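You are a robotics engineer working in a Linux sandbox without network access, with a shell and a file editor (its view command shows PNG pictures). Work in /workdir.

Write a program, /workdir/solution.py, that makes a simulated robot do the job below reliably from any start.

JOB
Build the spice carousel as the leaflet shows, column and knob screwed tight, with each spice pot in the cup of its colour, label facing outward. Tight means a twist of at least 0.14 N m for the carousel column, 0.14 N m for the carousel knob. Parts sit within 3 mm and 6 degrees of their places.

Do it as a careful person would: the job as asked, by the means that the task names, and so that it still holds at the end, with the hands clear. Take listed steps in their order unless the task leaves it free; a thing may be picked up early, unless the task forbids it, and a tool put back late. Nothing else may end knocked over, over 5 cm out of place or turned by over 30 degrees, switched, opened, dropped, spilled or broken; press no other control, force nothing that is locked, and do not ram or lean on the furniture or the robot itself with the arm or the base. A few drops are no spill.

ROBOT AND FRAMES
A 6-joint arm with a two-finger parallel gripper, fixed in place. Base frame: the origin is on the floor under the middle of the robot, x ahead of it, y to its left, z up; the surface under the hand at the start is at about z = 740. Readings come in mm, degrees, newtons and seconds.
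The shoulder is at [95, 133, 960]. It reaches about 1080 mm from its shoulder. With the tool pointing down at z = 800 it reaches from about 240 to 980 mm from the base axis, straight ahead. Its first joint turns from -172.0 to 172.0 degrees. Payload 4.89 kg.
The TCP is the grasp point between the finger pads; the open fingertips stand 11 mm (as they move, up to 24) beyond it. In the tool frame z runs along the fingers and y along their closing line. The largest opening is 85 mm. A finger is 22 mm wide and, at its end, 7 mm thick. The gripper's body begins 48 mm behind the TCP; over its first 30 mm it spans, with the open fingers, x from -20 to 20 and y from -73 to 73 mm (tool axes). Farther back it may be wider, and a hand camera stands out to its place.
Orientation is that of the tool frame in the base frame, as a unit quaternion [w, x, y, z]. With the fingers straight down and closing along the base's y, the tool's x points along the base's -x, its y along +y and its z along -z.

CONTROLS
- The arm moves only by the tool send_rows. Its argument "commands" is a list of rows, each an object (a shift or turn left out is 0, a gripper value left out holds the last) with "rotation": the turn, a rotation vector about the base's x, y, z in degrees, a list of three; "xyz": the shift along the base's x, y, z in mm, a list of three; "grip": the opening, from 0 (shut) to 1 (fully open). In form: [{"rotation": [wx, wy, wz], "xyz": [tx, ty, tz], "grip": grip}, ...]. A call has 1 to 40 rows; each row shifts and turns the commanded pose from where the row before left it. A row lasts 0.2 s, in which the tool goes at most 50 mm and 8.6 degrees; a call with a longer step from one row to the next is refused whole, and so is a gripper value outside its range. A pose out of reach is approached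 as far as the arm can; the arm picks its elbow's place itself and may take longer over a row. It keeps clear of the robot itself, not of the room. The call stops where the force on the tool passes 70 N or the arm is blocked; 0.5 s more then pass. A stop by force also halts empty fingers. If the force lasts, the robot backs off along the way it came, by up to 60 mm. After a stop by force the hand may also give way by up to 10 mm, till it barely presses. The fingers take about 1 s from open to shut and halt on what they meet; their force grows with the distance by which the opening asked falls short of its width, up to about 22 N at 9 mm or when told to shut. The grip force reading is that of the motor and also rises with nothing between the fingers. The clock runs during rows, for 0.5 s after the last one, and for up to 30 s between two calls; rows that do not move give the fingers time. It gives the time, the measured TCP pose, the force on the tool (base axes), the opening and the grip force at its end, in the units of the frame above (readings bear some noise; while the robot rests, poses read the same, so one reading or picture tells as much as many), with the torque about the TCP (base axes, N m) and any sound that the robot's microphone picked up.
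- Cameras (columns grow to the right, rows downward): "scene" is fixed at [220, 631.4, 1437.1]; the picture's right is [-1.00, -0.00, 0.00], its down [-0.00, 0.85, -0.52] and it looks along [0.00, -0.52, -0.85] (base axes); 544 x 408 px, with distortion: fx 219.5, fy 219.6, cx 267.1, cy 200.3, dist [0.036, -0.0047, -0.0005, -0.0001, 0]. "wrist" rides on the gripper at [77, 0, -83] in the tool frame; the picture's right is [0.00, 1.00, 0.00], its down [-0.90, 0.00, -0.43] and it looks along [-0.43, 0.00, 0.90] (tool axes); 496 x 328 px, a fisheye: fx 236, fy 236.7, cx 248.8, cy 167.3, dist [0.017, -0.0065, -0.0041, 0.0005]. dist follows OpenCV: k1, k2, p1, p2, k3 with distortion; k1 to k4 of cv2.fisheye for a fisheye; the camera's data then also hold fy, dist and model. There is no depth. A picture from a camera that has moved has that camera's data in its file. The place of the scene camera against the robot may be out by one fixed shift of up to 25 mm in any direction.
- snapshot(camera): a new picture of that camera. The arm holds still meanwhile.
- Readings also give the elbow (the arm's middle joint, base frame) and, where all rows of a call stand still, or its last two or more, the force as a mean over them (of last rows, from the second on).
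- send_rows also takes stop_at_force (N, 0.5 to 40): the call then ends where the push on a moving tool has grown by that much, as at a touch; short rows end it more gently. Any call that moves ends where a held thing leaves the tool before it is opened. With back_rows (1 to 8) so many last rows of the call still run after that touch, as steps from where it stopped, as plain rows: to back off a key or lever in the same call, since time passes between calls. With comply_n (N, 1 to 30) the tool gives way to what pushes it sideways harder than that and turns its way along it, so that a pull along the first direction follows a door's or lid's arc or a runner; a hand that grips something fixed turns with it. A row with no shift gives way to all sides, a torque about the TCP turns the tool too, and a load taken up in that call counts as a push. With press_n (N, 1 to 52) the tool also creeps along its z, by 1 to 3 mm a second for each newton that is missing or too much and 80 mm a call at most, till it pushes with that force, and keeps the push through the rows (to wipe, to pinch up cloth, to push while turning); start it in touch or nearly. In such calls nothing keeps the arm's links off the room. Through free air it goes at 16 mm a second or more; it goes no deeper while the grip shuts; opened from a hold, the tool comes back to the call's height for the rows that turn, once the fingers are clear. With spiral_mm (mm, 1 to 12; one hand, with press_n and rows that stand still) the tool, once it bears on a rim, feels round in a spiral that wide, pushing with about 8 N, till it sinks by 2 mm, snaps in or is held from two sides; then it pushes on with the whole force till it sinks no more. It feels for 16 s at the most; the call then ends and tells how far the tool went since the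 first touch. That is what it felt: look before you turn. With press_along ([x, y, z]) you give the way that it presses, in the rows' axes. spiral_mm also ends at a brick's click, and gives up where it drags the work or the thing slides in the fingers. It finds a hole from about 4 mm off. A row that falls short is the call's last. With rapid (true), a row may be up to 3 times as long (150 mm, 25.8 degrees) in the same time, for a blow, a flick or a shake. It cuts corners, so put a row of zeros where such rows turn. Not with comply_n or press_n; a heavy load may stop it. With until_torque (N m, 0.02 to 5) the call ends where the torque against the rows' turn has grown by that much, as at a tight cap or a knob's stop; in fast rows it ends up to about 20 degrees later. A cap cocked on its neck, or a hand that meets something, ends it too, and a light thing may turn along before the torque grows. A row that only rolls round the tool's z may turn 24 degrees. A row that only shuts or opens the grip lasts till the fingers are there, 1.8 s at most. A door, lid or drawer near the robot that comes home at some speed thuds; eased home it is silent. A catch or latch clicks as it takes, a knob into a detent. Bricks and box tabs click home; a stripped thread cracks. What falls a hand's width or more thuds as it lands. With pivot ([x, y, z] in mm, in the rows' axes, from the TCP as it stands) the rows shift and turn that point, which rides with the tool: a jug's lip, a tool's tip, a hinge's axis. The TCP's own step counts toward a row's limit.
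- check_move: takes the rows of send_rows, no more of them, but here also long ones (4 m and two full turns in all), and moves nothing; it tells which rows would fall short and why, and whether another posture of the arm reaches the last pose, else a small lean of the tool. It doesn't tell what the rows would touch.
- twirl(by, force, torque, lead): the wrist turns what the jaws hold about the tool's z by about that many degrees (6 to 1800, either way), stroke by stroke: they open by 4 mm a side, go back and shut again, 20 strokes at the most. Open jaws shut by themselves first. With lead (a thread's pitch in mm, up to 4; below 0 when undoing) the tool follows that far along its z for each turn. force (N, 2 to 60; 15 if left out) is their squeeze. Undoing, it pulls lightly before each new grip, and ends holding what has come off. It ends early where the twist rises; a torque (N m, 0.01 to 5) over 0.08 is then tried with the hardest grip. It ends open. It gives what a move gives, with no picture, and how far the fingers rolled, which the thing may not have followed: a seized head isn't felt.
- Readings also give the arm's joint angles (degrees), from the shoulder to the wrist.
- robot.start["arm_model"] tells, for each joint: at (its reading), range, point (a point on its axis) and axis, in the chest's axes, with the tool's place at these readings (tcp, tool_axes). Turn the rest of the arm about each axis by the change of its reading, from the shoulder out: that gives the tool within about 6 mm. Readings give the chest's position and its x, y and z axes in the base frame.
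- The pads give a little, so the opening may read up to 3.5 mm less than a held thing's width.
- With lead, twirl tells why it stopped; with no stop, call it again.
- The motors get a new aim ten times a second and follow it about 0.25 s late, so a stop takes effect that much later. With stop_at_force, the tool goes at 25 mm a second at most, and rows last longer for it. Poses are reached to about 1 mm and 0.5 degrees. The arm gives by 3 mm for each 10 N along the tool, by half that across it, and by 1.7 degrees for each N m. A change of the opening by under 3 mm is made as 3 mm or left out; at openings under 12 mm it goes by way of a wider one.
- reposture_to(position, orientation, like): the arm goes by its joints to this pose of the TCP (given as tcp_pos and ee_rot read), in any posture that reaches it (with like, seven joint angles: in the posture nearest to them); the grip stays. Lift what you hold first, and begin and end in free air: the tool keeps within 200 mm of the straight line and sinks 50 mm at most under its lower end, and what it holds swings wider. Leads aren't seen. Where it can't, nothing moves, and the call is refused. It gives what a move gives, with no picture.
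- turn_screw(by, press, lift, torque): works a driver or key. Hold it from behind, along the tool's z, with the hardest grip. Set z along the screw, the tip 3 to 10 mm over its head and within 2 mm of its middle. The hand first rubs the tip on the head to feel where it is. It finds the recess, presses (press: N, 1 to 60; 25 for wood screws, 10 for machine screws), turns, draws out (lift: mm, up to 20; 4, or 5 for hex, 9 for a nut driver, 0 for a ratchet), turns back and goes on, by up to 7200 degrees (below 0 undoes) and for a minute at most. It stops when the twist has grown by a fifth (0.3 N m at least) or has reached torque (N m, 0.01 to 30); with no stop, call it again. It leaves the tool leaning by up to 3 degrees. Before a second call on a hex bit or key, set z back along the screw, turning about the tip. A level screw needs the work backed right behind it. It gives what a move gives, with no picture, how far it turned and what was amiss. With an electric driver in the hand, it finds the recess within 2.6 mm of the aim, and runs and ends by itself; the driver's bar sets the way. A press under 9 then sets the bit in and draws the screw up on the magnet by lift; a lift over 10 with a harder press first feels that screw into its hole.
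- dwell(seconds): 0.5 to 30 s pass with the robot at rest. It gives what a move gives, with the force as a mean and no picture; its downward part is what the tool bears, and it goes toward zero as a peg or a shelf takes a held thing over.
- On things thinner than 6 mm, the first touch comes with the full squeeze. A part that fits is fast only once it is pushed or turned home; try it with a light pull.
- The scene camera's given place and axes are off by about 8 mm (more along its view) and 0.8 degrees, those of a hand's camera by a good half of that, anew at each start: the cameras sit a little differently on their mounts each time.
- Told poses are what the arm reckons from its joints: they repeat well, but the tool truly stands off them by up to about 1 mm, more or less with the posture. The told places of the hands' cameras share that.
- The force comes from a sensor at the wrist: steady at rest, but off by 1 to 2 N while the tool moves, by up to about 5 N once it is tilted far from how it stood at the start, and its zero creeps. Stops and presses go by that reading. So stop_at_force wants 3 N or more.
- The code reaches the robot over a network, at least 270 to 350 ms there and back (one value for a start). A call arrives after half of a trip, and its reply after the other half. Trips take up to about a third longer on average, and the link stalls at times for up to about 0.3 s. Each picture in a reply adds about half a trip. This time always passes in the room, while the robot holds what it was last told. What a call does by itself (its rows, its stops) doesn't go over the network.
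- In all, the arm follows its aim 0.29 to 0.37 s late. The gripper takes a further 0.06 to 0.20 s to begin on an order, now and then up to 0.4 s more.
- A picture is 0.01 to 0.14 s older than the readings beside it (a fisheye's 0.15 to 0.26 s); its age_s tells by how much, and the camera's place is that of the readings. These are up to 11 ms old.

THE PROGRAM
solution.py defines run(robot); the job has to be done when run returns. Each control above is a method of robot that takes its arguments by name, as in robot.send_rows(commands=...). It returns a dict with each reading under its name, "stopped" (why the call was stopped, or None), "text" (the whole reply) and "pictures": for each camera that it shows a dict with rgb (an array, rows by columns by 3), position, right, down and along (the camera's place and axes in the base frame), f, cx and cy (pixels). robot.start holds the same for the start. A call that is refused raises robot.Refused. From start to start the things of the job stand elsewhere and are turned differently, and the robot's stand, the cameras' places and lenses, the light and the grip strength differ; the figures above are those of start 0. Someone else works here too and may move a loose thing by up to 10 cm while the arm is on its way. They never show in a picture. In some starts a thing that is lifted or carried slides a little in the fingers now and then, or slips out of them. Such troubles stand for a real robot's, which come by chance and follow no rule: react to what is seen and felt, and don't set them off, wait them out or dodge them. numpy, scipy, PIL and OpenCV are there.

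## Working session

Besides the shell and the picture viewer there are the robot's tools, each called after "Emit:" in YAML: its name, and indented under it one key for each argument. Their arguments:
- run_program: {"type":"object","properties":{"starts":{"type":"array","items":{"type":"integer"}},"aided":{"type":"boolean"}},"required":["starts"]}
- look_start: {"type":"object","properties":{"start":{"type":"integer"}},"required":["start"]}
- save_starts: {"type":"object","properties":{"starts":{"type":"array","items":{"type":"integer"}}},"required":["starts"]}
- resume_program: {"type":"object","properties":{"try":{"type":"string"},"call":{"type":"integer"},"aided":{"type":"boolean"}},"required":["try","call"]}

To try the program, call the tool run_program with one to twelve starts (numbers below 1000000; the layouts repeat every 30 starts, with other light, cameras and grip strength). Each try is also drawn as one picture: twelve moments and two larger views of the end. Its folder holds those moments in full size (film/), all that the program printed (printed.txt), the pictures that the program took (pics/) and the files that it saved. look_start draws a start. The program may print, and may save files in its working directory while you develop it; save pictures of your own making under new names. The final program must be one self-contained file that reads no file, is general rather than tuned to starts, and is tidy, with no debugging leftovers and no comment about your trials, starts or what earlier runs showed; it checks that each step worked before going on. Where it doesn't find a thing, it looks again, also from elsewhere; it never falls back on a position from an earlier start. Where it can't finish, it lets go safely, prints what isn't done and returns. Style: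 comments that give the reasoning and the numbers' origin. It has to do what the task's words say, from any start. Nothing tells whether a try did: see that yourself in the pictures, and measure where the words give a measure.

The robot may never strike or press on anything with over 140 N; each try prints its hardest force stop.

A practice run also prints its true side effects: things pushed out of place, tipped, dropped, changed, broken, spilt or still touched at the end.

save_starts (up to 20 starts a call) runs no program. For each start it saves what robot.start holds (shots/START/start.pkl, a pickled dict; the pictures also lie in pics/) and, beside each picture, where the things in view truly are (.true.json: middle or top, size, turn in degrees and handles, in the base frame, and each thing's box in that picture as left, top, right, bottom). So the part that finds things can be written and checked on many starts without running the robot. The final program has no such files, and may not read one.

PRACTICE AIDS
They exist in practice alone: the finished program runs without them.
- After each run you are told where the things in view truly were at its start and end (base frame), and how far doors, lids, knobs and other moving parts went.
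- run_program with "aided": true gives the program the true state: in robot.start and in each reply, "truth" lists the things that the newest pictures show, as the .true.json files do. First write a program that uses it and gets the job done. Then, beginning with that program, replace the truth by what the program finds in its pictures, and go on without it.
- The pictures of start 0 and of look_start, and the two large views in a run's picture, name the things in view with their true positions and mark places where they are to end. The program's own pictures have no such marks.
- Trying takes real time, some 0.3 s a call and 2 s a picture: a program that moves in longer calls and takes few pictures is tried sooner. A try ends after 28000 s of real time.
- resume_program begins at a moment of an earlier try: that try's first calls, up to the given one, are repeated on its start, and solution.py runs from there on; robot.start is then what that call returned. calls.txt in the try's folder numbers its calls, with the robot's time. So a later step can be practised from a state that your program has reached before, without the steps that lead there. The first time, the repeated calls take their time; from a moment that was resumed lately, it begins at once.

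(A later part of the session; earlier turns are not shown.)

```bash
cd /workdir; cat src/a_head.py src/b_arm.py src/c_shapes.py
```

```text
"""Builds the spice carousel with one arm and its wrist camera.

The order is the leaflet's: bearing, black wheel, column, lower pots, bearing,
white wheel, knob, upper pots.  Every part is modelled as a few cylinders.  The
one model serves to measure the part (its outline is fitted to the edges in the
pictures) and to keep the hand clear of it.  Each part is looked at just before
it is taken, again in the hand, and once more in its place.

Units are mm, degrees, newtons and pixels.  A pose is a 4 x 4 matrix.
"""
import copy
import heapq
import itertools
import math
from collections import Counter, namedtuple

import cv2
import numpy as np
from scipy.optimize import linear_sum_assignment
from scipy.spatial.transform import Rotation

UP = np.array([0.0, 0.0, 1.0])


class Trouble(Exception):
    """A step went wrong in a way that another look and another attempt may mend."""


class Unfinished(Exception):
    """The job cannot be brought to its end."""


# ---------------------------------------------------------------- geometry

def norm(v):
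    return np.linalg.norm(v, axis=-1)


def unit(v):
    return v / (norm(v)[..., None] + 1e-12)


def wrap(angle):
    return (angle + 180) % 360 - 180


def bearing_of(v):
    """The compass angle of a vector, from the base's x towards its y."""
    return np.degrees(np.arctan2(v[..., 1], v[..., 0]))


def heading(angle):
    a = np.radians(angle)
    return np.stack([np.cos(a), np.sin(a), 0 * a], -1)


def pose(position=(0, 0, 0), turn=(0, 0, 0)):
    T = np.eye(4)
    T[:3, :3] = Rotation.from_rotvec(turn, degrees=True).as_matrix()
    T[:3, 3] = position
    return T


def spun(angle):
    return pose(turn=(0, 0, angle))


def shifted(T, by):
    T = T.copy()
    T[..., :3, 3] += by
    return T


def backed(T, distance):
    """The hand's pose drawn back along its fingers."""
    return shifted(T, -distance * T[..., :3, 2])


def inverse(T):
    return np.linalg.inv(T)


def apply(T, points):
    return points @ np.swapaxes(T[..., :3, :3], -1, -2) + (T[..., None, :3, 3] if T.ndim > 2 else T[:3, 3])


def turn_between(A, B):
    """The rotation vector about the base's axes that takes pose A to pose B."""
    return Rotation.from_matrix(B[..., :3, :3] @ np.swapaxes(A[..., :3, :3], -1, -2)).as_rotvec(degrees=True)


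def tilt_of(T):
    return math.degrees(math.acos(np.clip(T[2, 2], -1, 1)))


def hand_pose(position, yaw, pitch=0):
    """Fingers down, camera on the side opposite to `yaw`; `pitch` leans the fingertips towards `yaw`."""
    return pose(position, (0, 0, yaw)) @ pose(turn=(0, 180 - pitch, 0))


# ---------------------------------------------------------------- the arm

# Link lengths, read from robot.start["arm_model"].
SHOULDER = np.array([60.0, 0.0, 960.0])
UPPER_ARM, FOREARM, SIDE_STEP, WRIST_STEP, TOOL_LENGTH = 425, 392, 134, 100, 242
FULL_OPENING = 85
REACH = 1050        # on the table, from the shoulder: the task's 980 mm, and a little more with the fingers leaning


def posture(position, tool_z, spare=0):
    """The arm's shape for a tool position and direction (arrays of them, too).

    Returns the tool's axes with the last joint at zero, three points along the
    wrist, and whether the arm can stand so with `spare` mm left on all sides.
    """
    wrist = position - TOOL_LENGTH * tool_z
    w = wrist - SHOULDER
    radius = norm(w[..., :2])
    first = bearing_of(w) - np.degrees(np.arcsin(np.minimum(SIDE_STEP / radius, 1)))
    side = heading(first + 90)
    back = unit(np.cross(side, tool_z))
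    knuckle = wrist + WRIST_STEP * back
    forearm_end = knuckle - SIDE_STEP * side
    span = forearm_end - SHOULDER
    stretch = norm(span)
    bend = (UPPER_ARM ** 2 + stretch ** 2 - FOREARM ** 2) / (2 * UPPER_ARM * stretch)
    second = 90 - np.degrees(np.arcsin(span[..., 2] / stretch) + np.arccos(np.minimum(bend, 1)))
    # check_move reports the robot's own body where the wrist comes within 280 mm of the first
    # axis, and where the upper arm leans back by over 10 to 18 degrees while turned to the left.
    possible = ((stretch < UPPER_ARM + FOREARM - 8 - spare) & (radius > 290 + spare)
                & (second > np.interp(first, [20, 40, 85], [-28, -15, -8]) + math.degrees(spare / UPPER_ARM)))
    axes = np.stack([back, np.cross(tool_z, back), tool_z], -1)
    return axes, np.stack([wrist, knuckle, forearm_end], -2), possible


def last_joint(T):
    axes = posture(T[..., :3, 3], T[..., :3, 2])[0]
    return bearing_of(np.einsum('...ij,...i->...j', axes, T[..., :3, 0]))


def reachable(T, spare=0):
    """Whether the arm can take the pose, with so many mm, and degrees of the last joint, left over."""
    return posture(T[..., :3, 3], T[..., :3, 2], spare)[2] & (abs(last_joint(T)) < 171 - spare)


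def posed(position, tool_z, roll):
    """The pose (or poses) with that position, direction of the fingers and angle of the last joint."""
    T = np.tile(np.eye(4), position.shape[:-1] + (1, 1))
    T[..., :3, 3] = position
    T[..., :3, :3] = posture(position, tool_z)[0] @ Rotation.from_rotvec(roll * UP, degrees=True).as_matrix()
    return T


def between(A, B, step, turn_step=7.0):
    """Poses from A (left out) to B on a straight line.

    The last joint is interpolated rather than the orientation, so the wrist
    never tries the way round that lies beyond its stop.
    """
    rolls = last_joint(A), last_joint(B)
    count = max(1, math.ceil(norm(B[:3, 3] - A[:3, 3]) / step))
    while True:
        s = np.linspace(0, 1, count + 1)[:, None]
        T = posed(A[:3, 3] + s * (B[:3, 3] - A[:3, 3]), unit(A[:3, 2] + s * (B[:3, 2] - A[:3, 2])),
                  rolls[0] + s * (rolls[1] - rolls[0]))
        largest = norm(turn_between(T[:-1], T[1:])).max()
        if largest <= turn_step:
            return T[1:]
        count = max(count + 1, math.ceil(count * largest / turn_step))


class Arm:
    """Turns poses into rows, and keeps the newest readings."""

    def __init__(self, robot):
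        self.robot = robot
        self.note(robot.start)

    def note(self, reading):
        """Takes in a reply.  The next rows start from the pose that it tells."""
        self.reading = reading
        self.pose = pose(reading['tcp_pos'])
        self.pose[:3, :3] = Rotation.from_quat(np.roll(reading['ee_rot'], -1)).as_matrix()
        self.aim = self.pose
        self.width = reading['width']
        return reading

    def send(self, rows, **options):
        return self.note(self.robot.send_rows(commands=rows, **options))

    def follow(self, corners, step=45, opening=None, **options):
        """Goes through the poses in straight lines.  Returns why it stopped short, or None."""
        rows, here = [], self.aim
        for corner in corners:
            for T in between(here, corner, step):
                rows.append({'xyz': (T[:3, 3] - here[:3, 3]).tolist(), 'rotation': turn_between(here, T).tolist()})
                here = T
            rows.append({})     # a still row keeps the corner sharp and lets the arm settle
        if opening is not None:
            rows[0]['grip'] = opening / FULL_OPENING
        for first in range(0, len(rows), 40):
            reading = self.send(rows[first:first + 40], **options)
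            if reading['stopped']:
                return reading['stopped']
            if 'out of reach' in reading['text']:
                return 'out of reach'
        # A move ends some 0.3 mm off at random, while the commanded pose stays true.  So a small
        # miss is mostly noise and only a share of it is booked as an error of the aim.
        miss, twist = self.pose[:3, 3] - here[:3, 3], turn_between(here, self.pose)
        if norm(miss) < 1.5 and norm(twist) < 1:
            self.aim = pose(here[:3, 3] + 0.3 * miss, 0.3 * twist) @ shifted(here, -here[:3, 3])
        return None

    def move(self, corners, **options):
        """A move through free air, which has to arrive."""
        stop = self.follow(corners, **options)
        if not stop and norm(self.pose[:3, 3] - corners[-1][:3, 3]) > 1.2:
            stop = self.follow(corners[-1:], **options)
        if stop:
            raise Trouble(f'the arm stopped on its way ({stop})')

    def grip(self, opening):
        aim = self.aim
        self.send([{'grip': min(1, opening / FULL_OPENING)}, {}])
        self.aim = aim


# ---------------------------------------------------------------- shapes

WHEEL_RADIUS, PLATE_TOP = 96.5, 4.0
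CUP_RADIUS, CUP_CIRCLE, CUP_TOP = 26.3, 66.0, 20.0
LID_TOP, SHOULDER_RADIUS = 73.5, 2.7
DOT_RADIUS, DOT_CIRCLE, DOT_HEIGHT = 4.3, 13.4, 74.0

# Each solid is a list of cylinders (x, y, radius, bottom, top) in the part's own frame, which
# has its origin in the middle of the foot.  The sizes were measured in the wrist camera's pictures.
SOLIDS = {
    'base': [(0, 0, 79.5, 0, 8), (0, 0, 6, 14, 53), (0, 0, 4, 53, 66)],
    'bearing': [(0, 0, 17.7, 0, 9)],
    'wheel': [(0, 0, WHEEL_RADIUS, 0, PLATE_TOP), (0, 0, 16, PLATE_TOP, 30)]
    + [(*CUP_CIRCLE * heading(a)[:2], CUP_RADIUS, PLATE_TOP, CUP_TOP) for a in (0, 90, 180, 270)],
    'column': [(0, 0, 13, 0, 70), (0, 0, 6, 70, 110), (0, 0, 4, 110, 123)],
    'knob': [(0, 0, 15, 0, 17), (0, 0, 8, 17, 27), (0, 0, 13, 27, 36)],
    'pot': [(0, 0, 22, 1, 71), (0, 0, 20.8, 71, LID_TOP)],
}
# Mouths of holes and cups (x, y, radius, height): further edges, which hide nothing.
MOUTHS = {
    'bearing': [(0, 0, 6.7, 9)],
    'wheel': [(0, 0, 6.5, 30)] + [(*CUP_CIRCLE * heading(a)[:2], 22.8, CUP_TOP) for a in (0, 90, 180, 270)],
}
# The heights above the table at which the stacked parts' feet come to rest, in the leaflet's order.
STACK = {'first bearing': 14, 'black wheel': 23, 'column': 54,
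         'second bearing': 124.6, 'white wheel': 133.6, 'knob': 165}
POT_BANDS = (8, 49.5, 58)       # heights of the label's borders and of the lid's lower edge


class Part:
    """A thing of the job.  A pot's x axis points to its label, a wheel's to its first cup."""

    def __init__(self, kind, name, place=None):
        self.kind, self.name, self.pose = kind, name, place
        self.solid = np.array(SOLIDS[kind], float)
        self.height, self.radius = self.solid[:, 4].max(), self.solid[0, 2]
        self.extent = math.hypot(self.radius, self.height / 2)
        self.cups = []          # a wheel's cup colours, counter-clockwise
        self.fallen = False     # a pot that was found on its side, so that its label may face anywhere
        self.tried = []         # poses of the hand in which it has been gone for
        self.agreement = 0.0    # with the pictures in which it was found

    @property
    def foot(self):
        return self.pose[:3, 3]

    @property
    def middle(self):
        return apply(self.pose, UP * self.height / 2)

    @property
    def upright(self):
        return tilt_of(self.pose) < 5

    @property
    def flat(self):
        """Whether it stands or lies on level ground, not propped up."""
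        return abs((tilt_of(self.pose) + 45) % 90 - 45) < 5

    def at(self, place):
        """A copy in another pose, to try against the pictures."""
        trial = copy.copy(self)
        trial.pose = place
        return trial

    def adopt(self, trial):
        self.pose, self.fallen = trial.pose, trial.fallen

    def resting(self, tilt, angle):
        """The pose on the ground with its middle over the origin and its top tilted towards that compass angle."""
        lift = self.height / 2 * abs(math.cos(math.radians(tilt))) + self.radius * math.sin(math.radians(tilt))
        return pose(UP * lift, UP * angle) @ pose(turn=(0, tilt, 0)) @ pose(-UP * self.height / 2)

    def attitudes(self):
        """The poses, flat or propped up on something, in which it can come to rest."""
        tilts = {'wheel': (0, 10, 20),              # it falls flat
                 'bearing': (0, 18, 36, 90),        # both faces are alike
                 'column': (0, 72, 90, 108),        # it cannot stand on its stud
                 'knob': (0, 72, 90, 108, 180), 'pot': range(0, 181, 18)}[self.kind]
        counts = [1 if tilt % 180 == 0 else max(8, round(18 * math.sin(math.radians(tilt)))) for tilt in tilts]
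        return [self.resting(tilt, 360 * k / count) for tilt, count in zip(tilts, counts) for k in range(count)]

    def distance(self, points):
        """How far the points are from the part (negative inside)."""
        p = apply(inverse(self.pose), points)[..., None, :]
        x, y, radius, bottom, top = self.solid.T
        out = np.hypot(p[..., 0] - x, p[..., 1] - y) - radius
        up = np.maximum(bottom - p[..., 2], p[..., 2] - top)
        return (np.hypot(np.maximum(out, 0), np.maximum(up, 0)) + np.minimum(np.maximum(out, up), 0)).min(-1)

    def rim_points(self):
        """Points all over the part's walls, in its own frame."""
        return np.concatenate([[x, y, z] + radius * heading(np.linspace(0, 360, 8 + int(radius / 2), endpoint=False))
                               for x, y, radius, bottom, top in self.solid
                               for z in np.linspace(bottom, top, 2 + int((top - bottom) / 20))])

    def hides(self, points, eye):
        """Which of the points lie behind the part, seen from the eye."""
        to_part = inverse(self.pose)
        p = apply(to_part, points)[:, None]
        ray = apply(to_part, eye) - p + 1e-9
        # The cylinders are shrunk a little so that they do not hide their own edges.
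        x, y, radius, bottom, top = (self.solid + [0, 0, -0.4, 0.4, -0.4]).T
        dx, dy = p[..., 0] - x, p[..., 1] - y
        a = ray[..., 0] ** 2 + ray[..., 1] ** 2
        b = (dx * ray[..., 0] + dy * ray[..., 1]) / a
        half = np.sqrt(np.maximum(b * b - (dx * dx + dy * dy - radius ** 2) / a, 0))
        ends = (bottom - p[..., 2]) / ray[..., 2], (top - p[..., 2]) / ray[..., 2]
        enter = np.maximum(np.maximum(-b - half, np.minimum(*ends)), 0)
        leave = np.minimum(np.minimum(-b + half, np.maximum(*ends)), 1)
        return (leave > enter).any(1)

    def outline(self, eye, spacing):
        """Points on the edges that face the eye and the edges' directions, in the part's frame."""
        eye = apply(inverse(self.pose), eye)
        points, directions = [], []

        def add_arc(x, y, radius, z, wanted):
            angles = np.linspace(0, 360, max(12, int(2 * math.pi * radius / spacing)), endpoint=False)
            angles = angles[wanted(heading(angles))]
            points.append([x, y, z] + radius * heading(angles))
            directions.append(heading(angles + 90))

        for x, y, radius, bottom, top in self.solid:
            view = (eye - [x, y, 0]) * [1, 1, 0]
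            # Where the wall looks narrow, its two rims blur into one and only the outer is of use.
            wide = (top - bottom) * norm(view) / norm(eye - [x, y, top]) > 2.5 * spacing
            for z, face_seen in ((top, eye[2] > top), (bottom, eye[2] < bottom)):
                if self.kind == 'pot' and z > 70:
                    continue        # the lid's shoulder is rounded, see below
                if face_seen:
                    add_arc(x, y, radius, z, lambda out: (out @ view < radius) | wide)
                else:
                    add_arc(x, y, radius, z, lambda out: out @ view > radius)
            if wide and norm(view) > radius:
                heights = np.arange(bottom + spacing, top - spacing / 2, spacing * norm(eye) / norm(view))
                for side in (-1, 1):
                    out = heading(bearing_of(view) + side * math.degrees(math.acos(radius / norm(view))))
                    points.append([x, y, 0] + radius * out + heights[:, None] * UP)
                    directions.append(np.tile(UP, (len(heights), 1)))
        for x, y, radius, z in MOUTHS.get(self.kind, []):
            add_arc(x, y, radius, z, lambda out: np.full(len(out), eye[2] > z))
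        if self.kind == 'pot':      # the shoulder shows an edge only where the line of sight grazes it
            angles = np.linspace(0, 360, max(12, int(2 * math.pi * self.radius / spacing)), endpoint=False)
            core = (self.radius - SHOULDER_RADIUS) * heading(angles) + UP * (LID_TOP - SHOULDER_RADIUS)
            outward, upward = ((eye - core) * heading(angles)).sum(1), eye[2] - core[:, 2]
            normal = unit(abs(upward)[:, None] * heading(angles) + abs(outward)[:, None] * UP)
            points.append((core + SHOULDER_RADIUS * normal)[outward * upward < 0])
            directions.append(heading(angles + 90)[outward * upward < 0])
            if self.fallen:         # the bands tell its ends apart
                for z in POT_BANDS:
                    add_arc(0, 0, self.radius, z, lambda out: out @ unit(eye - UP * z) > 0.5)
            else:
                add_arc(DOT_CIRCLE, 0, DOT_RADIUS, DOT_HEIGHT, lambda out: np.full(len(out), eye[2] > DOT_HEIGHT))
        return np.concatenate(points), np.concatenate(directions)


class Leaflet:
    """An A3 sheet that leans back by 27 degrees on a stand.  Its x axis points back from its lower edge."""
    HALF_WIDTH, LENGTH, DEPTH = 210, 297, 200
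    SLOPE = np.array([math.sin(math.radians(27)), 0, math.cos(math.radians(27))])
    kind, name, extent = 'leaflet', 'leaflet', 290

    def __init__(self, place):
        self.pose = place

    @property
    def middle(self):
        return apply(self.pose, self.SLOPE * self.LENGTH / 2)

    def distance(self, points):
        x, y, z = apply(inverse(self.pose), points).T
        section = np.max([z * self.SLOPE[0] - x * self.SLOPE[2], x - self.DEPTH, z - self.LENGTH * self.SLOPE[2]], 0)
        return np.hypot(np.maximum(section, 0), np.maximum(abs(y) - self.HALF_WIDTH, 0))

    def rim_points(self):
        return np.array([self.SLOPE * up + [0, side, 0] for up in np.linspace(0, self.LENGTH, 5)
                         for side in np.linspace(-self.HALF_WIDTH, self.HALF_WIDTH, 7)])

    def hides(self, points, eye):
        return np.zeros(len(points), bool)      # the hand looks from in front of it

    def outline(self, eye, spacing):
        across = np.arange(-self.HALF_WIDTH, self.HALF_WIDTH, 2 * spacing)[:, None] * [0, 1, 0]
        upward = np.arange(0, self.LENGTH, 2 * spacing)[:, None] * self.SLOPE
        side = np.array([0, self.HALF_WIDTH, 0])
        return (np.concatenate([across, upward - side, upward + side]),
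                np.array([unit(side)] * len(across) + [self.SLOPE] * 2 * len(upward)))


def fingertip(opening):
    """How far the fingertips stand beyond the TCP: 11 mm when open, more as their 57 mm links swing in."""
    return math.sqrt(57.1 ** 2 - (opening / 2 - 4.9) ** 2) - 32


def hand_boxes(opening):
    """Pad, finger, knuckle, links and palm of one side, as (half width in x, y from, y to, z from, z to)."""
    tip, y = fingertip(opening), opening / 2
    return [(11, y, y + 7.5, tip - 18, tip), (11, y, y + 13, tip - 42, tip - 18), (14, y, y + 31, tip - 62, tip - 42),
            (19, max(y - 6, 12), max(y + 31, 66), -90, tip - 60), (20, 0, 40, -90, -48)]


def box_points(half, y0, y1, z0, z1, spacing):
    """Points on the surface of a box, and on its mirror image on the other side of the hand."""
    axes = [np.linspace(a, b, math.ceil((b - a) / spacing) + 1) for a, b in ((-half, half), (y0, y1), (z0, z1))]
    grid = np.stack(np.meshgrid(*axes), -1).reshape(-1, 3)
    grid = grid[((grid == grid.min(0)) | (grid == grid.max(0))).any(1)]
    return grid, grid * [1, -1, 1]


def balls(points, radius=0.0):
    return np.column_stack([points, np.full(len(points), radius)])


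def hand_body(opening):
    """The hand as balls (x, y, z, radius) in the tool frame: fingers, cable box, housing, camera and its bracket."""
    fingers = np.concatenate([side for box in hand_boxes(opening) for side in box_points(*box, spacing=14)])
    cable_box = np.concatenate(box_points(13, 0, 18, -124, -84, spacing=14)) - [43, 0, 0]
    return np.concatenate([balls(fingers), balls(cable_box), balls([(0, 0, z) for z in range(-110, -220, -25)], 42),
                           balls([(82, 0, -97), (54, 0, -115)], 25)])
```

```bash
cd /workdir; cat src/d_vision.py src/e_finding.py
```

```text
# ---------------------------------------------------------------- pictures

CAMERA_PLACE = np.array([77.0, 0.0, -83.0])     # in the tool frame, as the task gives it


class Camera:
    """The wrist camera's mount.  `error` is its true pose in the frame of the told one."""

    def __init__(self, start, tool):
        self.told = np.eye(4)
        self.told[:3, :3] = tool[:3, :3].T @ self.axes(start['pictures']['wrist'])
        self.told[:3, 3] = CAMERA_PLACE
        self.error = np.eye(4)

    @staticmethod
    def axes(picture):
        return Rotation.from_matrix(np.column_stack([picture[k] for k in ('right', 'down', 'along')])).as_matrix()


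class View:
    """One picture of the wrist camera, with the means to look up places and edges in it."""

    def __init__(self, picture, camera, tcp, opening):
        self.lens, self.camera = picture, camera
        self.image = picture['rgb'].astype(np.float32)
        # The told camera position is off by a shift that is fixed in the room, so it is rebuilt from the TCP.
        self.told = np.eye(4)
        self.told[:3, :3] = camera.axes(picture)
        self.tool = self.told @ inverse(camera.told)
        self.tool[:3, 3] = tcp
        self.told[:3, 3] = apply(self.tool, CAMERA_PLACE)
        self.opening = opening
        self.free = self.free_of_hand()
        self.edges = edge_field(self.image)

    @property
    def pose(self):
        return self.told @ self.camera.error

    @property
    def eye(self):
        return self.pose[:3, 3]

    def project(self, points, place=None):
        place = self.pose if place is None else place
        x, y, z = np.moveaxis((points - place[:3, 3]) @ place[:3, :3], -1, 0)
        lens, k = self.lens, self.lens['dist']
        radius = np.hypot(x, y) + 1e-9
        angle = np.minimum(np.arctan2(radius, z), 1.4)
        a2 = angle * angle
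        scale = angle * (1 + a2 * (k[0] + a2 * (k[1] + a2 * (k[2] + a2 * k[3])))) / radius
        return np.stack([lens['cx'] + lens['f'] * x * scale, lens['cy'] + lens['fy'] * y * scale], -1)

    def free_of_hand(self):
        """The mask of pixels inside the lens's circle that do not show the hand."""
        mask = np.zeros(self.image.shape[:2], np.uint8)
        cv2.circle(mask, (round(self.lens['cx']), round(self.lens['cy'])), round(1.06 * self.lens['f']), 1, -1)
        for box in hand_boxes(self.opening):
            for side in box_points(*box, spacing=8):
                self.blank(mask, apply(self.tool, side))
        return cv2.erode(mask, np.ones((5, 5), np.uint8), borderType=cv2.BORDER_CONSTANT, borderValue=0)

    def free_of(self, things):
        """The mask of pixels that show neither the hand nor any of the things."""
        mask = np.ones_like(self.free)
        for thing in things:
            self.blank(mask, apply(thing.pose, thing.rim_points()))
        return self.free & cv2.erode(mask, np.ones((7, 7), np.uint8))

    def apart_from(self, things):
        """A copy without the edges that these things account for."""
        known, view = np.zeros_like(self.free), copy.copy(self)
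        for thing in things:
            for pixel in Trace(thing, self, things).pixels.round().astype(int):
                cv2.circle(known, pixel.tolist(), 2, 1, -1)
        view.edges = self.edges * (known == 0)[..., None]
        return view

    def blank(self, mask, points):
        cv2.fillConvexPoly(mask, cv2.convexHull(self.project(points).round().astype(np.int32)), 0)

    def sees(self, pixels):
        return sample(self.free, pixels, cv2.INTER_NEAREST) > 0

    def pixel_size(self, point):
        return norm(point - self.eye) / self.lens['f']


def sample(image, pixels, how=cv2.INTER_LINEAR):
    """The image's values at an array of pixel positions; zero outside."""
    flat = pixels.reshape(-1, 2).astype(np.float32)
    padded = np.resize(flat, (len(flat) // 1000 + 1, 1000, 2))      # remap wants a picture of modest sides
    values = cv2.remap(image, padded, None, how)
    return values.reshape(-1, *image.shape[2:])[:len(flat)].reshape(pixels.shape[:-1] + image.shape[2:])


def edge_field(image):
    """Per pixel the edge's normal, as a vector at twice its angle so that its sign does not matter.

    The length nears 1 for any edge that stands well out of the picture's grain.
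    """
    smooth = cv2.GaussianBlur(np.sqrt(np.maximum(image, 0) + 10), (0, 0), 0.7)
    gx, gy = cv2.Sobel(smooth, -1, 1, 0), cv2.Sobel(smooth, -1, 0, 1)
    xx, yy, xy = (gx * gx).sum(2), (gy * gy).sum(2), (gx * gy).sum(2)
    power = xx + yy
    grain = np.median(power[power > 0]) if power.any() else 1
    return np.dstack([xx - yy, 2 * xy]) / (power + 8 * grain)[..., None]


class Trace:
    """The stretches of a part's outline that one view shows."""

    def __init__(self, part, view, others=()):
        self.view = view
        points, directions = part.outline(view.eye, 2 * view.pixel_size(part.middle))
        world = apply(part.pose, points)
        seen = view.sees(view.project(world)) & ~part.hides(world, view.eye)
        facing = max(1, (~part.hides(world, view.eye)).sum())
        for other in others:
            if other is not part and seen.any():
                seen[seen] = ~other.hides(world[seen], view.eye)
        self.share = seen.sum() / facing
        self.points = world[seen]
        self.pixels = view.project(self.points)
        self.along = unit(view.project(self.points + 0.1 * directions[seen] @ part.pose[:3, :3].T) - self.pixels)
        self.normal = self.along[:, ::-1] * [1, -1]

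    def support(self, pixels=None):
        """Per point, from -1 to 1, whether the picture has an edge that runs as the outline does."""
        pixels = self.pixels if pixels is None else pixels
        nx, ny = self.normal.T
        field = sample(self.view.edges, pixels)
        return field[..., 0] * (nx * nx - ny * ny) + field[..., 1] * 2 * nx * ny

    def offsets(self, reach):
        """How far along each normal the picture's edge lies, and a weight for it."""
        steps = np.arange(-reach - 1, reach + 1.01, 0.25)
        line = self.pixels[:, None] + steps[:, None] * self.normal[:, None]
        profile = sum(sample(self.view.image, line + k * self.along[:, None], cv2.INTER_CUBIC) for k in (-1, 0, 1))
        slope, steps = norm(profile[:, 6:] - profile[:, :-6]), steps[3:-3]
        left, mid, right = slope[:, :-2], slope[:, 1:-1], slope[:, 2:]
        merit = np.where((mid > left) & (mid >= right), mid, 0) * np.exp(-(steps[1:-1] / reach) ** 2)
        pick = np.arange(len(merit)), merit.argmax(1)
        fine = np.clip((left - right)[pick] / (2 * (left - 2 * mid + right)[pick] - 1e-6), -1, 1)
        offset = steps[1:-1][pick[1]] + 0.25 * fine
        support = self.support(self.pixels + offset[:, None] * self.normal)
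        return offset, np.maximum(support, 0) ** 2 * (merit[pick] > 0)

    def response(self, motions):
        """Pixels along the normal that each point moves under each of the small motions."""
        return np.stack([((self.view.project(apply(M, self.points)) - self.pixels) * self.normal).sum(1)
                         for M in motions], 1)


class Freedom:
    """The ways in which a part's pose may differ from the guess, each with its likely size."""

    def __init__(self, slides=(), turns=(), pivot=(0, 0, 0)):
        self.twists = np.array([[*s, 0, 0, 0] for s in slides] + [[0, 0, 0, *t] for t in turns], float)
        self.pivot = np.array(pivot, float)

    def motion(self, amounts):
        """The motion for amounts given in units of the likely sizes."""
        twist = amounts @ self.twists
        return pose(self.pivot + twist[:3], twist[3:]) @ pose(-self.pivot)

    def probes(self):
        return [self.motion(0.01 * row) for row in np.eye(len(self.twists))]


def level(part, spread=5.0):
    """The freedom of a part that rests on something level.  An upright round part's outline does not tell its spin."""
    turns = [UP * spread] if part.kind == 'wheel' or 5 < tilt_of(part.pose) < 175 else []
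    return Freedom([(spread, 0, 0), (0, spread, 0)], turns, part.middle)


def tipping(part, spread):
    """The freedom of a part that may be propped up anyhow."""
    axes = part.pose[:3, :3].T
    return Freedom(spread * np.eye(3), spread * axes[:3 if part.kind == 'wheel' else 2] * min(2, 60 / part.extent), part.middle)


def traces_of(parts, views, others=()):
    """The outlines of which enough shows to measure by.  Of a large part a short arc will do."""
    traces = [Trace(part, view, others) for part in parts for view in views]
    return [t for t in traces if t.share > 0.3 or len(t.points) > 50]


def agreement(traces):
    return float(np.concatenate([t.support() for t in traces]).mean()) if traces else 0.0


def robust_step(response, offset, weight, drift):
    """Least squares in which far-off edges count little; `drift` pulls back towards the first guess."""
    step = np.zeros(response.shape[1])
    for scale in (1.5, 1.0, 0.7, 0.5, 0.5):
        # Neighbouring points err together, so each counts as if it were good to a pixel only.
        w = weight / (1 + ((offset - response @ step) / scale) ** 2)
        step = np.linalg.solve((response.T * w) @ response + np.eye(len(step)), (response.T * w) @ offset - drift)
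    return step


def fit(parts, views, freedom, others=(), search=0.0):
    """Moves the parts, as one body, onto their edges in the views.  Returns the agreement, 1 at best.

    With `search`, poses up to that many likely sizes away are tried first.
    """
    total = np.zeros(len(freedom.twists))
    for reach in ([None] if search else []) + [3, 2, 1.5]:
        traces = traces_of(parts, views, others)
        if not traces:
            return 0.0
        if reach:
            offset, weight = np.concatenate([t.offsets(reach) for t in traces], 1)
            response = np.concatenate([t.response(freedom.probes()) for t in traces]) * 100
            step = robust_step(response, offset, weight, total)
        else:
            step = coarse_search(traces, freedom, search)
        for part in parts:
            part.pose = freedom.motion(step) @ part.pose
        total += step
    return agreement(traces_of(parts, views, others))


def coarse_search(traces, freedom, search):
    """The amounts of motion, on a grid two pixels fine, that put most of the outline on edges."""
    flows = [np.stack([t.view.project(apply(M, t.points)) - t.pixels for M in freedom.probes()]) * 100 for t in traces]
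    speed = np.max([norm(flow).mean(1) for flow in flows], 0) * search
    counts = np.ceil(speed / 2 * min(1, (6000 / np.prod(speed + 1)) ** (1 / len(speed)))).astype(int)
    grid = np.array(list(itertools.product(*[np.linspace(-search, search, 2 * n + 1) for n in counts])))
    merit = np.concatenate([sum(t.support(t.pixels + np.tensordot(batch, flow, 1)).sum(1) for t, flow in zip(traces, flows))
                            for batch in np.array_split(grid, len(grid) // 300 + 1)])      # to spare the memory
    return grid[(merit * (1 - 0.1 * (grid ** 2).mean(1) / search ** 2)).argmax()]


def calibrate(camera, parts, views):
    """Fits the camera's mounting error and the places of the large parts to all views at once.

    The error turns with the hand while the parts stay, so views from different sides tell them apart.
    """
    mount = Freedom(np.eye(3) * 5, np.eye(3) * 0.7)      # the task: a good half of 8 mm and 0.8 degrees
    total = np.zeros(6)
    for reach in (8, 6, 4, 3, 2, 1.5, 1.5):
        freedoms = [level(part) for part in parts]
        ends = np.cumsum([6] + [len(f.twists) for f in freedoms])
        rows, found = [], []
        for part, freedom, first in zip(parts, freedoms, ends):
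            for trace in traces_of([part], views, parts):
                place = trace.view.pose
                row = np.zeros((len(trace.points), ends[-1]))
                row[:, :6] = trace.response([place @ inverse(place @ M) for M in mount.probes()])
                row[:, first:first + len(freedom.twists)] = trace.response(freedom.probes())
                rows.append(row * 100)
                found.append(trace.offsets(reach))
        offset, weight = np.concatenate(found, 1)
        coarse = max(1, reach / 2)
        step = robust_step(np.concatenate(rows) / coarse, offset / coarse, weight, np.pad(total, (0, ends[-1] - 6)))
        total += step[:6]
        camera.error = mount.motion(total)
        for part, freedom, first in zip(parts, freedoms, ends):
            part.pose = freedom.motion(step[first:first + len(freedom.twists)]) @ part.pose
    for view in views:
        view.free = view.free_of_hand()


# ---------------------------------------------------------------- finding things

# Hues of lids and cups once the picture is balanced on the white wheel.
HUES = {'red': 2, 'orange': 23, 'yellow': 50, 'green': 127, 'teal': 180, 'blue': 222, 'purple': 272, 'pink': 335}
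# The circles (radius, height) by which an upright part is first spotted.  The column's
# chrome mirrors the table, so no single one of its circles shows well.
RINGS = {'base': [(79.5, 8)], 'wheel': [(96.5, 4)], 'pot': [(21, LID_TOP)], 'knob': [(13, 36)],
         'column': [(13, 0), (13, 70), (4, 123)], 'bearing': [(17.7, 9)]}
# Circles (radius, height, facing) that show a part's own colour.  They face up (1), outward (0) or down (-1).
PATCHES = {'base': [(40, 8, 1), (65, 8, 1)], 'pot': [(12, LID_TOP, 1), (22, 62, 0), (22, 67, 0), (22, 14, 0)],
           'knob': [(7, 36, 1), (15, 8, 0), (11, 0, -1)], 'column': [(10, 70, 1)], 'bearing': [(12, 9, 1)]}
# A part in its true pose agrees with the pictures by about 0.5 (chrome) to 0.9, a chance match by up to 0.3.
LEAST_AGREEMENT = {'base': 0.5, 'wheel': 0.5, 'pot': 0.42, 'knob': 0.38, 'column': 0.3, 'bearing': 0.35}
CIRCLE = heading(np.arange(0, 360, 20))


def level_grid(centre, half, cell):
    count = math.ceil(half / cell)
    x, y = np.meshgrid(*[cell * np.arange(-count, count + 1.0)] * 2)
    return np.stack([x, y, 0 * x], -1) + centre


def ring_map(views, grid, radius, height, slack=0):
    """For each cell of a level grid, how well the views show a circle at that height above it."""
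    cell = grid[0, 1, 0] - grid[0, 0, 0]
    around = level_grid(np.zeros(3), radius + cell, cell)
    ring = np.maximum(0, 1 - abs(norm(around) - radius) / cell)
    ring, twice = ring / ring.sum(), heading(2 * bearing_of(around))
    total, weights = 0, 0.5       # half a view of doubt keeps a single glimpse from winning
    for view in views:
        pixels = view.project(grid + UP * height).astype(np.float32)
        seen = view.sees(pixels) & (norm(grid - view.eye) < 2 * (view.eye[2] - grid[0, 0, 2]))
        field = sample(view.edges, pixels)
        half_angle = np.arctan2(field[..., 1], field[..., 0]) / 2
        normal = np.dstack([np.cos(half_angle), np.sin(half_angle)])
        down, across = ((slope * normal).sum(2) for slope in np.gradient(pixels, axis=(0, 1)))
        strength = seen * norm(field) / (across ** 2 + down ** 2 + 1e-9)
        response = (cv2.filter2D(strength * (across ** 2 - down ** 2), -1, ring * twice[..., 0])
                    + cv2.filter2D(strength * 2 * across * down, -1, ring * twice[..., 1]))
        size = 2 * round(slack / cell) + 1
        total = total + cv2.dilate(response, np.ones((size, size), np.uint8))
        weights = weights + cv2.filter2D(seen.astype(np.float32), -1, ring)
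    return total / weights


def peaks(merit, grid, count, apart):
    merit, found = merit.copy(), []
    for _ in range(count):
        found.append(grid.reshape(-1, 3)[merit.argmax()])
        merit[norm(grid - found[-1]) < apart] = -1
    return found


def colour_at(points, views, others=(), normals=UP):
    """The median colour of a patch over the views that show it, or None."""
    colours = []
    for view in views:
        pixels = view.project(points)
        # At a grazing angle a glossy face mirrors the table.
        seen = view.sees(pixels) & ((unit(view.eye - points) * normals).sum(1) > 0.35)
        for other in others:
            seen &= ~other.hides(points, view.eye)
        if seen.sum() > 3:
            colours.append(np.median(sample(view.image, pixels[seen]), 0))
    return np.median(colours, 0) if colours else None


def plate_colour(wheel, views):
    between_cups = np.concatenate([r * heading(np.arange(45, 360, 90)) for r in (50, 65, 80)])
    return colour_at(apply(wheel.pose, between_cups + UP * PLATE_TOP), views, [wheel])


def tint(colour):
    """A colour with its brightness taken out, so that shadows do not count."""
    level_of = np.log(np.maximum(colour, 0) + 6)
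    return level_of - level_of.mean(-1, keepdims=True)


def read_label(pot, views, others=()):
    """Spins the pot's frame till its x axis meets the white dot on the lid, which marks the label's side.

    Tells whether most of the dot's rim shows as a step from light to dark.
    Glare on the lid may be as bright as the dot, but it has no such step.
    """
    angles = np.arange(0, 360, 2)
    dots = (DOT_CIRCLE * heading(angles) + UP * DOT_HEIGHT)[:, None]
    steps, weights = 0, 1e-9
    for view in views:
        inner, outer = (view.project(apply(pot.pose, dots + (DOT_RADIUS + off) * CIRCLE)) for off in (-1.1, 1.1))
        # The weakest colour channel parts white from every lid colour.
        light, dark = sample(view.image, inner).min(-1), sample(view.image, outer).min(-1)
        from_above = unit(apply(inverse(pot.pose), view.eye) - UP * LID_TOP)[2] > 0.3
        weight = from_above * view.sees(outer).all(-1) / view.pixel_size(pot.middle) ** 2
        steps, weights = steps + weight * np.tanh(20 * (light - dark) / (light + 5)).mean(-1), weights + weight
    steps = steps / weights
    if steps.max() < 0.5:
        return False
    near = wrap(angles - angles[steps.argmax()])
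    bump = np.maximum(steps - 0.6 * steps.max(), 0) * (abs(near) < 30)
    pot.pose, pot.fallen = pot.pose @ spun(angles[steps.argmax()] + near @ bump / bump.sum()), False
    # A degree is only 0.23 mm on the lid, so dot and outline are then fitted together with everything else left free.
    trial, axes = pot.at(pot.pose), pot.pose[:3, :3].T
    fit([trial], views, Freedom(1.5 * axes, axes * [[1.5], [1.5], [8]], apply(pot.pose, UP * LID_TOP)), others)
    pot.pose = pot.pose @ spun(turn_between(pot.pose, trial.pose) @ axes[2])
    return True
```

```bash
cd /workdir; cat src/f_scene.py
```

```text
# ---------------------------------------------------------------- the scene

TOPS = {'base': [8], 'wheel': [PLATE_TOP, CUP_TOP], 'pot': [LID_TOP]}     # where a dropped part may stay
MOST_OFFSET = 5     # cups and spindles hold a part to 1 mm; one that has missed them is over 10 mm off


class Scene:
    """What is known of the table and the things on it."""

    def __init__(self):
        self.table = 740.0          # the task's rough figure, till the fingertips have felt it
        self.parts = {}
        self.built = []             # the base and what has been mounted on it
        self.leaflet = None
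        self.wall = None            # a pose on the wall's foot whose x axis points into the room
        self.white = self.wood = None
        self.field = None           # the outline of the ground that the parts stood on at first

    @property
    def base(self):
        return self.parts['base']

    @property
    def loose(self):
        return [part for part in self.parts.values() if part not in self.built]

    def things(self, without=()):
        return [thing for thing in [*self.parts.values(), self.leaflet] if thing and thing not in without]

    def on_table(self, point):
        return np.array([*point[:2], self.table])

    # ---- keeping clear

    def clearance(self, poses, body, without=()):
        """For each pose of the hand, the least gap between its body or the wrist and anything else."""
        points = np.concatenate([apply(poses, body[:, :3]), posture(poses[:, :3, 3], poses[:, :3, 2])[1]], 1)
        radii = np.concatenate([body[:, 3], [62] * 3])
        # The table's height is known so well that the fingertips may come 3 mm closer to it than to other things.
        gap = points[..., 2] - self.table + 3
        if self.wall is not None:
            gap = np.minimum(gap, (points - self.wall[:3, 3]) @ self.wall[:3, 0])
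        for thing in self.things(without):
            near = norm(points - thing.middle) < thing.extent + radii + 25
            gap[near] = np.minimum(gap[near], thing.distance(points[near]))
        return np.minimum(gap - radii, 25).min(1)

    # ---- colours

    def hsv(self, colours):
        balanced = np.float32(colours / self.white)
        return cv2.cvtColor(balanced.reshape(1, -1, 3), cv2.COLOR_RGB2HSV).reshape(balanced.shape)

    def hue_errors(self, colour):
        """How far a colour lies from each of HUES, in degrees.  Grey is far from all."""
        hue, saturation, _ = self.hsv(colour)
        return abs(wrap(hue - np.array(list(HUES.values())))) + 100 * (saturation < 0.15)

    def looks_right(self, part, views):
        """Whether the colour at the part's supposed place is the part's own."""
        if part.kind in ('column', 'bearing') and not part.upright:
            return True     # a chrome wall has no colour of its own
        if part.kind == 'wheel':
            colour = plate_colour(part, views)
        else:
            rings = PATCHES[part.kind]
            patch = np.concatenate([radius * CIRCLE + UP * height for radius, height, _ in rings])
            normals = np.concatenate([(facing == 0) * CIRCLE + UP * facing for _, _, facing in rings])
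            colour = colour_at(apply(part.pose, patch), views, [part], normals @ part.pose[:3, :3].T)
        if colour is None:
            return False
        _, saturation, value = self.hsv(colour)
        if part.kind == 'pot':
            return saturation > 0.15 and part.name == f'{list(HUES)[self.hue_errors(colour).argmin()]} pot'
        if part.kind == 'wheel':
            return (value > 0.6) == (part.name == 'white wheel')
        return saturation < 0.27        # the others are grey; the table has 0.33

    def cup_errors(self, wheel, views):
        """For each of the wheel's cups, how far its rim's colour lies from each of HUES."""
        others = [wheel] + [part for part in self.built if part.kind == 'pot']
        rims = [colour_at(apply(wheel.pose, CUP_CIRCLE * heading(a) + 24.5 * CIRCLE + UP * CUP_TOP), views, others)
                for a in (0, 90, 180, 270)]
        return np.array([np.zeros(len(HUES)) if rim is None else self.hue_errors(rim) for rim in rims])

    def name_cups(self, views):
        """Reads the cups' colours.  The leaflet shows orange above red, so these count as each wheel's first."""
        wheels = [self.parts['black wheel'], self.parts['white wheel']]
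        errors = np.concatenate([self.cup_errors(wheel, views) for wheel in wheels])
        cups, colours = linear_sum_assignment(errors)
        if errors[cups, colours].max() > 25:
            raise Trouble('the colours of the cups are not clear')
        for wheel, own in zip(wheels, np.array(list(HUES))[colours].reshape(2, 4).tolist()):
            first = int(np.argmin([abs(wrap(HUES[colour] - 10)) for colour in own]))
            wheel.cups = own[first:] + own[:first]
            wheel.pose = wheel.pose @ spun(90 * first)

    def turn_to_cups(self, wheel, views):
        """Finds how a wheel is turned: first the cups' pattern, then, if they have names, which is which."""
        start = wheel.pose

        def merit(angle):
            wheel.pose = start @ spun(angle)
            return agreement(traces_of([wheel], views))
        merit(max(range(-45, 45, 3), key=merit))
        fit([wheel], views, level(wheel), search=1.5)
        if wheel.cups:
            errors = self.cup_errors(wheel, views)[:, [list(HUES).index(colour) for colour in wheel.cups]]
            wheel.pose = wheel.pose @ spun(90 * np.argmin([np.trace(np.roll(errors, -k, 0)) for k in range(4)]))

    # ---- finding

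    def candidates(self, kind, views, centre, half, count, without=()):
        """Upright parts of a kind that the views may show on free ground at the centre's height, the likeliest first."""
        large = kind in ('base', 'wheel')
        grid = level_grid(centre, half, 4 if large else 2)
        merit = sum(ring_map(views, grid, *ring, slack=4 * large) for ring in RINGS[kind])
        merit[norm((grid - SHOULDER)[..., :2]) > REACH] = -9
        others = self.things(without)
        for thing in others:
            near = norm(grid - thing.middle) < thing.extent + 20
            merit[near] -= 9 * (thing.distance(grid[near] + UP * 3) < 8)
        found = []
        for place in peaks(merit, grid, count, 60 if large else 20):
            part = Part(kind, kind, pose(place))
            if kind == 'wheel':
                self.turn_to_cups(part, views)
            part.agreement = fit([part], views, level(part), others, search=1.5 if large else 0.7)
            # A glimpse of an arc proves little: any straight edge matches it.
            part.agreement *= min(1, sum(trace.share for trace in traces_of([part], views, others)))
            if all(norm(part.foot - other.foot) > 10 for other in found):
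                found.append(part)
        return sorted(found, key=lambda part: -part.agreement)

    def find_large_parts(self, views, centre):
        """Finds the base and both wheels, and with them the colours of white and of the table."""
        self.parts, centre = {}, self.on_table(centre)
        # Before the camera is calibrated the views agree only to some 10 mm, so less is asked of them.
        wheels = [wheel for wheel in self.candidates('wheel', views, centre, 600, 4) if wheel.agreement > 0.3][:2]
        plates = [plate_colour(wheel, views) for wheel in wheels]
        if len(wheels) < 2 or any(plate is None for plate in plates):
            raise Trouble('the wheels were not found')
        order = np.argsort([plate.sum() for plate in plates])
        self.white = plates[order[1]]
        for name, k in zip(('black wheel', 'white wheel'), order):
            wheels[k].name = name
            self.parts[name] = wheels[k]
        bases = [base for base in self.candidates('base', views, centre, 600, 4)
                 if base.agreement > 0.25 and self.looks_right(base, views)]
        if not bases:
            raise Trouble('the base was not found')
        self.parts['base'], self.built = bases[0], bases[:1]
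        self.wood = tint(colour_at(self.base.foot + 100 * CIRCLE, views))

    def strangeness(self, views, points):
        """0 where some view shows the table's colour, about 1 for grey or white, NaN where none looks."""
        least = np.nan
        for view in views:
            pixels = view.project(points)
            away = norm(tint(sample(cv2.GaussianBlur(view.image, (0, 0), 1), pixels)) - self.wood)
            least = np.fmin(least, np.where(view.sees(pixels), away / norm(self.wood - tint(self.white)), np.nan))
        return least

    def find_surroundings(self, views):
        """Finds the wall at the table's right end and the leaflet behind the base, from where bare table shows."""
        cell = 4
        grid = level_grid(self.base.foot, 800, cell)
        least = self.strangeness(views, grid)
        sign = np.float32(least < 0.3) - np.float32(least > 0.5)        # 1 for table, -1 for something else
        for part in self.parts.values():
            sign[norm(grid - part.foot) < part.radius + 8] = 0
        ahead = bearing_of(self.base.foot - SHOULDER)

        def best_match(angles, allowed, pattern):
            """The place and angle at which a pattern (a function of x, y in its own frame) fits best."""
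            around, best = level_grid(np.zeros(3), 270, cell), (-np.inf, None)
            for angle in angles:
                kernel = np.float32(pattern(around @ heading(angle), around @ heading(angle + 90)))
                merit = np.where(allowed, cv2.filter2D(sign, -1, kernel / abs(kernel).sum(), borderType=0), -1)
                if merit.max() > best[0]:
                    best = merit.max(), pose(grid.reshape(-1, 3)[merit.argmax()], UP * angle)
            return best

        forward, left = (grid - self.base.foot) @ heading(ahead), (grid - self.base.foot) @ heading(ahead + 90)
        wall_merit, self.wall = best_match(ahead + 90 + np.arange(-40, 40), left < -350,
                                           lambda x, y: np.sign(x) * (abs(x) < 16) * (abs(y) < 220))
        half = Leaflet.HALF_WIDTH
        leaflet_merit, place = best_match(
            ahead + np.arange(-45, 46, 2), (forward > 60) & (abs(left) < 400),
            lambda x, y: np.where((x > 0) & (abs(y) < half), -1, 1) * (x > -16) * (x < 28) * (abs(y) < half + 24))
        if min(wall_merit, leaflet_merit) < 0.35:
            raise Trouble('the wall or the leaflet was not found')
        self.leaflet = Leaflet(place)
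        fit([self.leaflet], views, Freedom([6 * place[:3, 0], 15 * place[:3, 1]], [2 * UP], place[:3, 3]), search=2)

    def find_small_parts(self, views):
        """Adds the small parts that are still missing, as far as the views show them."""
        wanted = {'pot': [f'{colour} pot' for colour in HUES], 'knob': ['knob'], 'column': ['column'],
                  'bearing': ['first bearing', 'second bearing']}
        # The plainest kinds come first, so that their edges cannot pass for the chrome parts.
        for kind, names in wanted.items():
            missing = [name for name in names if name not in self.parts]
            for part in self.candidates(kind, views, self.base.foot, 660, len(missing) + 4) if missing else []:
                for part.name in missing:
                    if part.name not in self.parts and self.confirmed(part, views, part.agreement):
                        self.parts[part.name] = part
                        break
        return [name for names in wanted.values() for name in names if name not in self.parts]

    def confirmed(self, part, views, agreed):
        """Whether outline and colour bear out a part.  Reads an upright pot's label on the way."""
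        faint = part.kind == 'pot' and part.fallen      # the bands hardly show on red and yellow
        return (agreed > LEAST_AGREEMENT[part.kind] - 0.12 * faint and self.looks_right(part, views)
                and (part.kind != 'pot' or not part.upright or read_label(part, views)))

    def measure(self, part, views, spread=4.0):
        """Refines the pose of a loose part that should be within 2 spreads of where it was.  Tells if it is."""
        trial = part.at(part.pose)
        if not self.confirmed(trial, views, fit([trial], views, level(trial, spread), self.things([part]), search=2)):
            return False
        part.adopt(trial)
        return True

    def spot_under(self, part):
        """The point under a part's middle, at the height of what it rests on."""
        lowest = apply(part.pose, part.rim_points())[:, 2].min()
        return np.array([*part.middle[:2], lowest if lowest > self.table + 6 else self.table])

    def sign_of(self, part, view):
        """Per pixel, how much the picture around it speaks for a lost part being there."""
        blur = max(12, part.radius / 2) / view.pixel_size(self.on_table(view.eye))
        if part.kind == 'pot':
            hue, saturation, _ = np.moveaxis(self.hsv(cv2.GaussianBlur(view.image, (0, 0), 1)), -1, 0)
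            nearest = abs(wrap(hue[..., None] - np.array(list(HUES.values())))).argmin(-1)
            own = (nearest == list(HUES).index(part.name.split()[0])) & (saturation > 0.45)
            return cv2.GaussianBlur(np.float32(own), (0, 0), blur)
        # A small thing has edges that run every way and so cancel out; the table's straight edge has not.
        edges = view.edges * norm(view.edges)[..., None] * view.free_of(self.things([part]))[..., None]
        return cv2.GaussianBlur(norm(edges), (0, 0), blur) - norm(cv2.GaussianBlur(edges, (0, 0), blur))

    def likely_spots(self, part, views, centre, half):
        """Where a lost part may rest: where all views have signs of it, the strongest first, or on another part."""
        grid = level_grid(self.on_table(centre), half, 4)
        heights = np.arange(22, self.top_tier()[0].foot[2] - self.table + 70, 15) if part.kind == 'pot' else [12]
        points, least = np.array([grid + UP * height for height in heights]), np.nan
        for view in views:
            pixels = view.project(points)
            least = np.fmin(least, np.where(view.sees(pixels), sample(self.sign_of(part, view), pixels), np.nan))
        merit = np.nan_to_num(least).max(0) * (norm((grid - SHOULDER)[..., :2]) < REACH)
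        spots = peaks(merit, grid, 2 + half // 150, 40)
        tops = [(other, other.foot + UP * height) for other in self.loose + self.top_tier()[:1]
                for height in TOPS.get(other.kind, []) if other is not part]
        if part.kind == 'pot':
            spots += [np.array([*spot[:2], top[2]]) for spot in spots for other, top in tops
                      if other.kind != 'pot' and norm((spot - top)[:2]) < other.radius + 10]
        else:
            spots += [found.foot for found in self.candidates(part.kind, views, self.on_table(centre), half, 4, [part])[:2]]
            spots += [top + offset for other, top in tops if part.kind != 'wheel'
                      for offset in ([0] if other.kind == 'pot' else 55 * heading(np.arange(0, 360, 45)))]
        return [spot for spot in spots + [centre] if abs(spot - centre)[:2].max() < half + 5]

    def guesses(self, part, views, centre, half, trust=0.0):
        """Poses that a lost part may have, the likeliest first.  `trust` is a head start for its strongest sign."""
        views = [view.apart_from(self.things([part])) for view in views]
        trials = [self.settle(part, views, spot) for spot in self.likely_spots(part, views, centre, half)]
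        trials[0].agreement += trust
        found = []
        for trial in sorted(trials, key=lambda trial: -trial.agreement):
            if all(norm(trial.middle - other.middle) > 30 for other in found):
                found.append(trial)
        return found

    def settle(self, part, views, spot):
        """The part in the attitude and place, within 25 mm of a spot, that the views bear out best."""
        others = self.things([part])
        views = sorted(views, key=lambda view: norm(view.eye - spot) + 999 * (not view.sees(view.project(spot))))[:3]
        trials = [part.at(shifted(attitude, spot)) for attitude in part.attitudes()]
        for trial in trials:
            trial.fallen = not trial.upright
            if part.kind == 'wheel':
                self.turn_to_cups(trial, views)
            traces = traces_of([trial], views, others)
            turns = [UP * 4] * (5 < tilt_of(trial.pose) < 175)
            freedom = Freedom([(10, 0, 0), (0, 10, 0)], turns, trial.middle)
            if traces:
                trial.pose = freedom.motion(coarse_search(traces, freedom, 2.5)) @ trial.pose
            trial.agreement = agreement(traces_of([trial], views, others))
        # Most things end flat, so the best of the flat attitudes always get their chance.
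        trials.sort(key=lambda trial: -trial.agreement)
        trials = [trial for trial in trials if trial.flat][:4] + [trial for trial in trials if not trial.flat][:4]
        for trial in trials:
            propped = trial.at(trial.pose)
            trial.agreement = fit([trial], views, level(trial, 3), others, search=2) if trial.flat else -1
            # More freedom always fits a little better, so it has to gain more than that.
            propped.agreement = fit([propped], views, tipping(trial, 3), others, search=2) - 0.08
            if propped.agreement > trial.agreement:
                trial.pose, trial.agreement = propped.pose, propped.agreement
            # Chance helps a short outline more than a long one, and the best of so many ways of lying most.
            traces = traces_of([trial], views, others)
            chance = (0.3 + trial.fallen) / math.sqrt(1 + sum(len(trace.points) for trace in traces))
            trial.agreement *= min(1, sum(trace.share for trace in traces))
            trial.agreement -= chance + 0.3 * (not self.looks_right(trial, views))
        return max(trials, key=lambda trial: trial.agreement)

    # ---- the carousel

    def wheel_of(self, pot):
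        return next(part for part in self.parts.values() if pot.name.split()[0] in part.cups)

    def top_tier(self):
        """The uppermost wheel with the pots on it, or the base while it has no wheel."""
        wheels = [part for part in self.built if part.kind == 'wheel']
        if not wheels:
            return [self.base]
        return [wheels[-1]] + [part for part in self.built if part.kind == 'pot' and self.wheel_of(part) is wheels[-1]]

    def track_carousel(self, views):
        """Measures the carousel anew.  Tells whether it shows within 6 mm of where it was."""
        tier = self.top_tier()
        trial = [part.at(part.pose) for part in tier]
        # A wheel spins freely, and its play on the spindle lets it dip by 2 degrees towards a load.
        turns = [(0.7, 0, 0), (0, 0.7, 0), (0, 0, 2)] if tier[0].kind == 'wheel' else []
        others = self.things(tier) + trial
        fit(trial, views, level(trial[0], 2), others, search=3)
        agreed = fit(trial, views, Freedom([(2, 0, 0), (0, 2, 0)], turns, trial[0].foot), others)
        if agreed < LEAST_AGREEMENT[tier[0].kind]:
            return False
        self.move_carousel(trial[0].pose)
        return True

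    def find_carousel(self, views):
        """Looks for a carousel that may have been pushed along, or its wheel spun.  Tells whether it was found."""
        top = self.top_tier()[0]
        for found in self.candidates(top.kind, views, top.foot, 200, 5, self.built):
            found.name, found.cups = top.name, top.cups
            if self.confirmed(found, views, found.agreement):
                if top.kind == 'wheel':
                    self.turn_to_cups(found, views)
                self.move_carousel(found.pose)
                return self.track_carousel(views)
        return False

    def move_carousel(self, top_pose):
        """Books a new pose of the top tier.  What lies below follows it sideways."""
        tier = self.top_tier()
        motion, shift = top_pose @ inverse(tier[0].pose), (top_pose[:3, 3] - tier[0].foot) * [1, 1, 0]
        for part in self.built:
            part.pose = motion @ part.pose if part in tier else shifted(part.pose, shift)

    def placing_error(self, part, views):
        """How far a mounted part is seen from its goal.  Reads a pot's label on the way."""
        seen, others = part.at(part.pose), self.things([part])
        agreed = fit([seen], views, Freedom(np.eye(3), pivot=seen.foot), others, search=2)
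        # Much of a mounted part is hidden, so less is asked of its outline.
        if agreed < LEAST_AGREEMENT[part.kind] - 0.1 or (part.kind == 'pot' and not read_label(seen, views, others)):
            return np.inf
        if part.kind == 'pot':
            part.adopt(seen)
        return norm(seen.foot - self.goal(part)[:3, 3])

    def at_goal(self, part):
        return part.upright and norm(part.foot - self.goal(part)[:3, 3]) < MOST_OFFSET

    def label_error(self, pot):
        return wrap(bearing_of(pot.pose[:3, 0]) - bearing_of(self.goal(pot)[:3, 0]))

    def goal(self, part, spin=0.0):
        """Where a part belongs.  A pot's label then points away from the carousel's axis."""
        if part.kind == 'pot':
            wheel = self.wheel_of(part)
            cup = wheel.pose @ spun(90 * wheel.cups.index(part.name.split()[0]))
            place = apply(cup, np.array([CUP_CIRCLE, 0, CUP_TOP - 4])) - UP * (CUP_TOP - 4 - PLATE_TOP)
            return pose(place, UP * bearing_of(cup[:3, 0]))
        return pose(self.on_table(self.base.foot) + UP * STACK[part.name], UP * spin)
```

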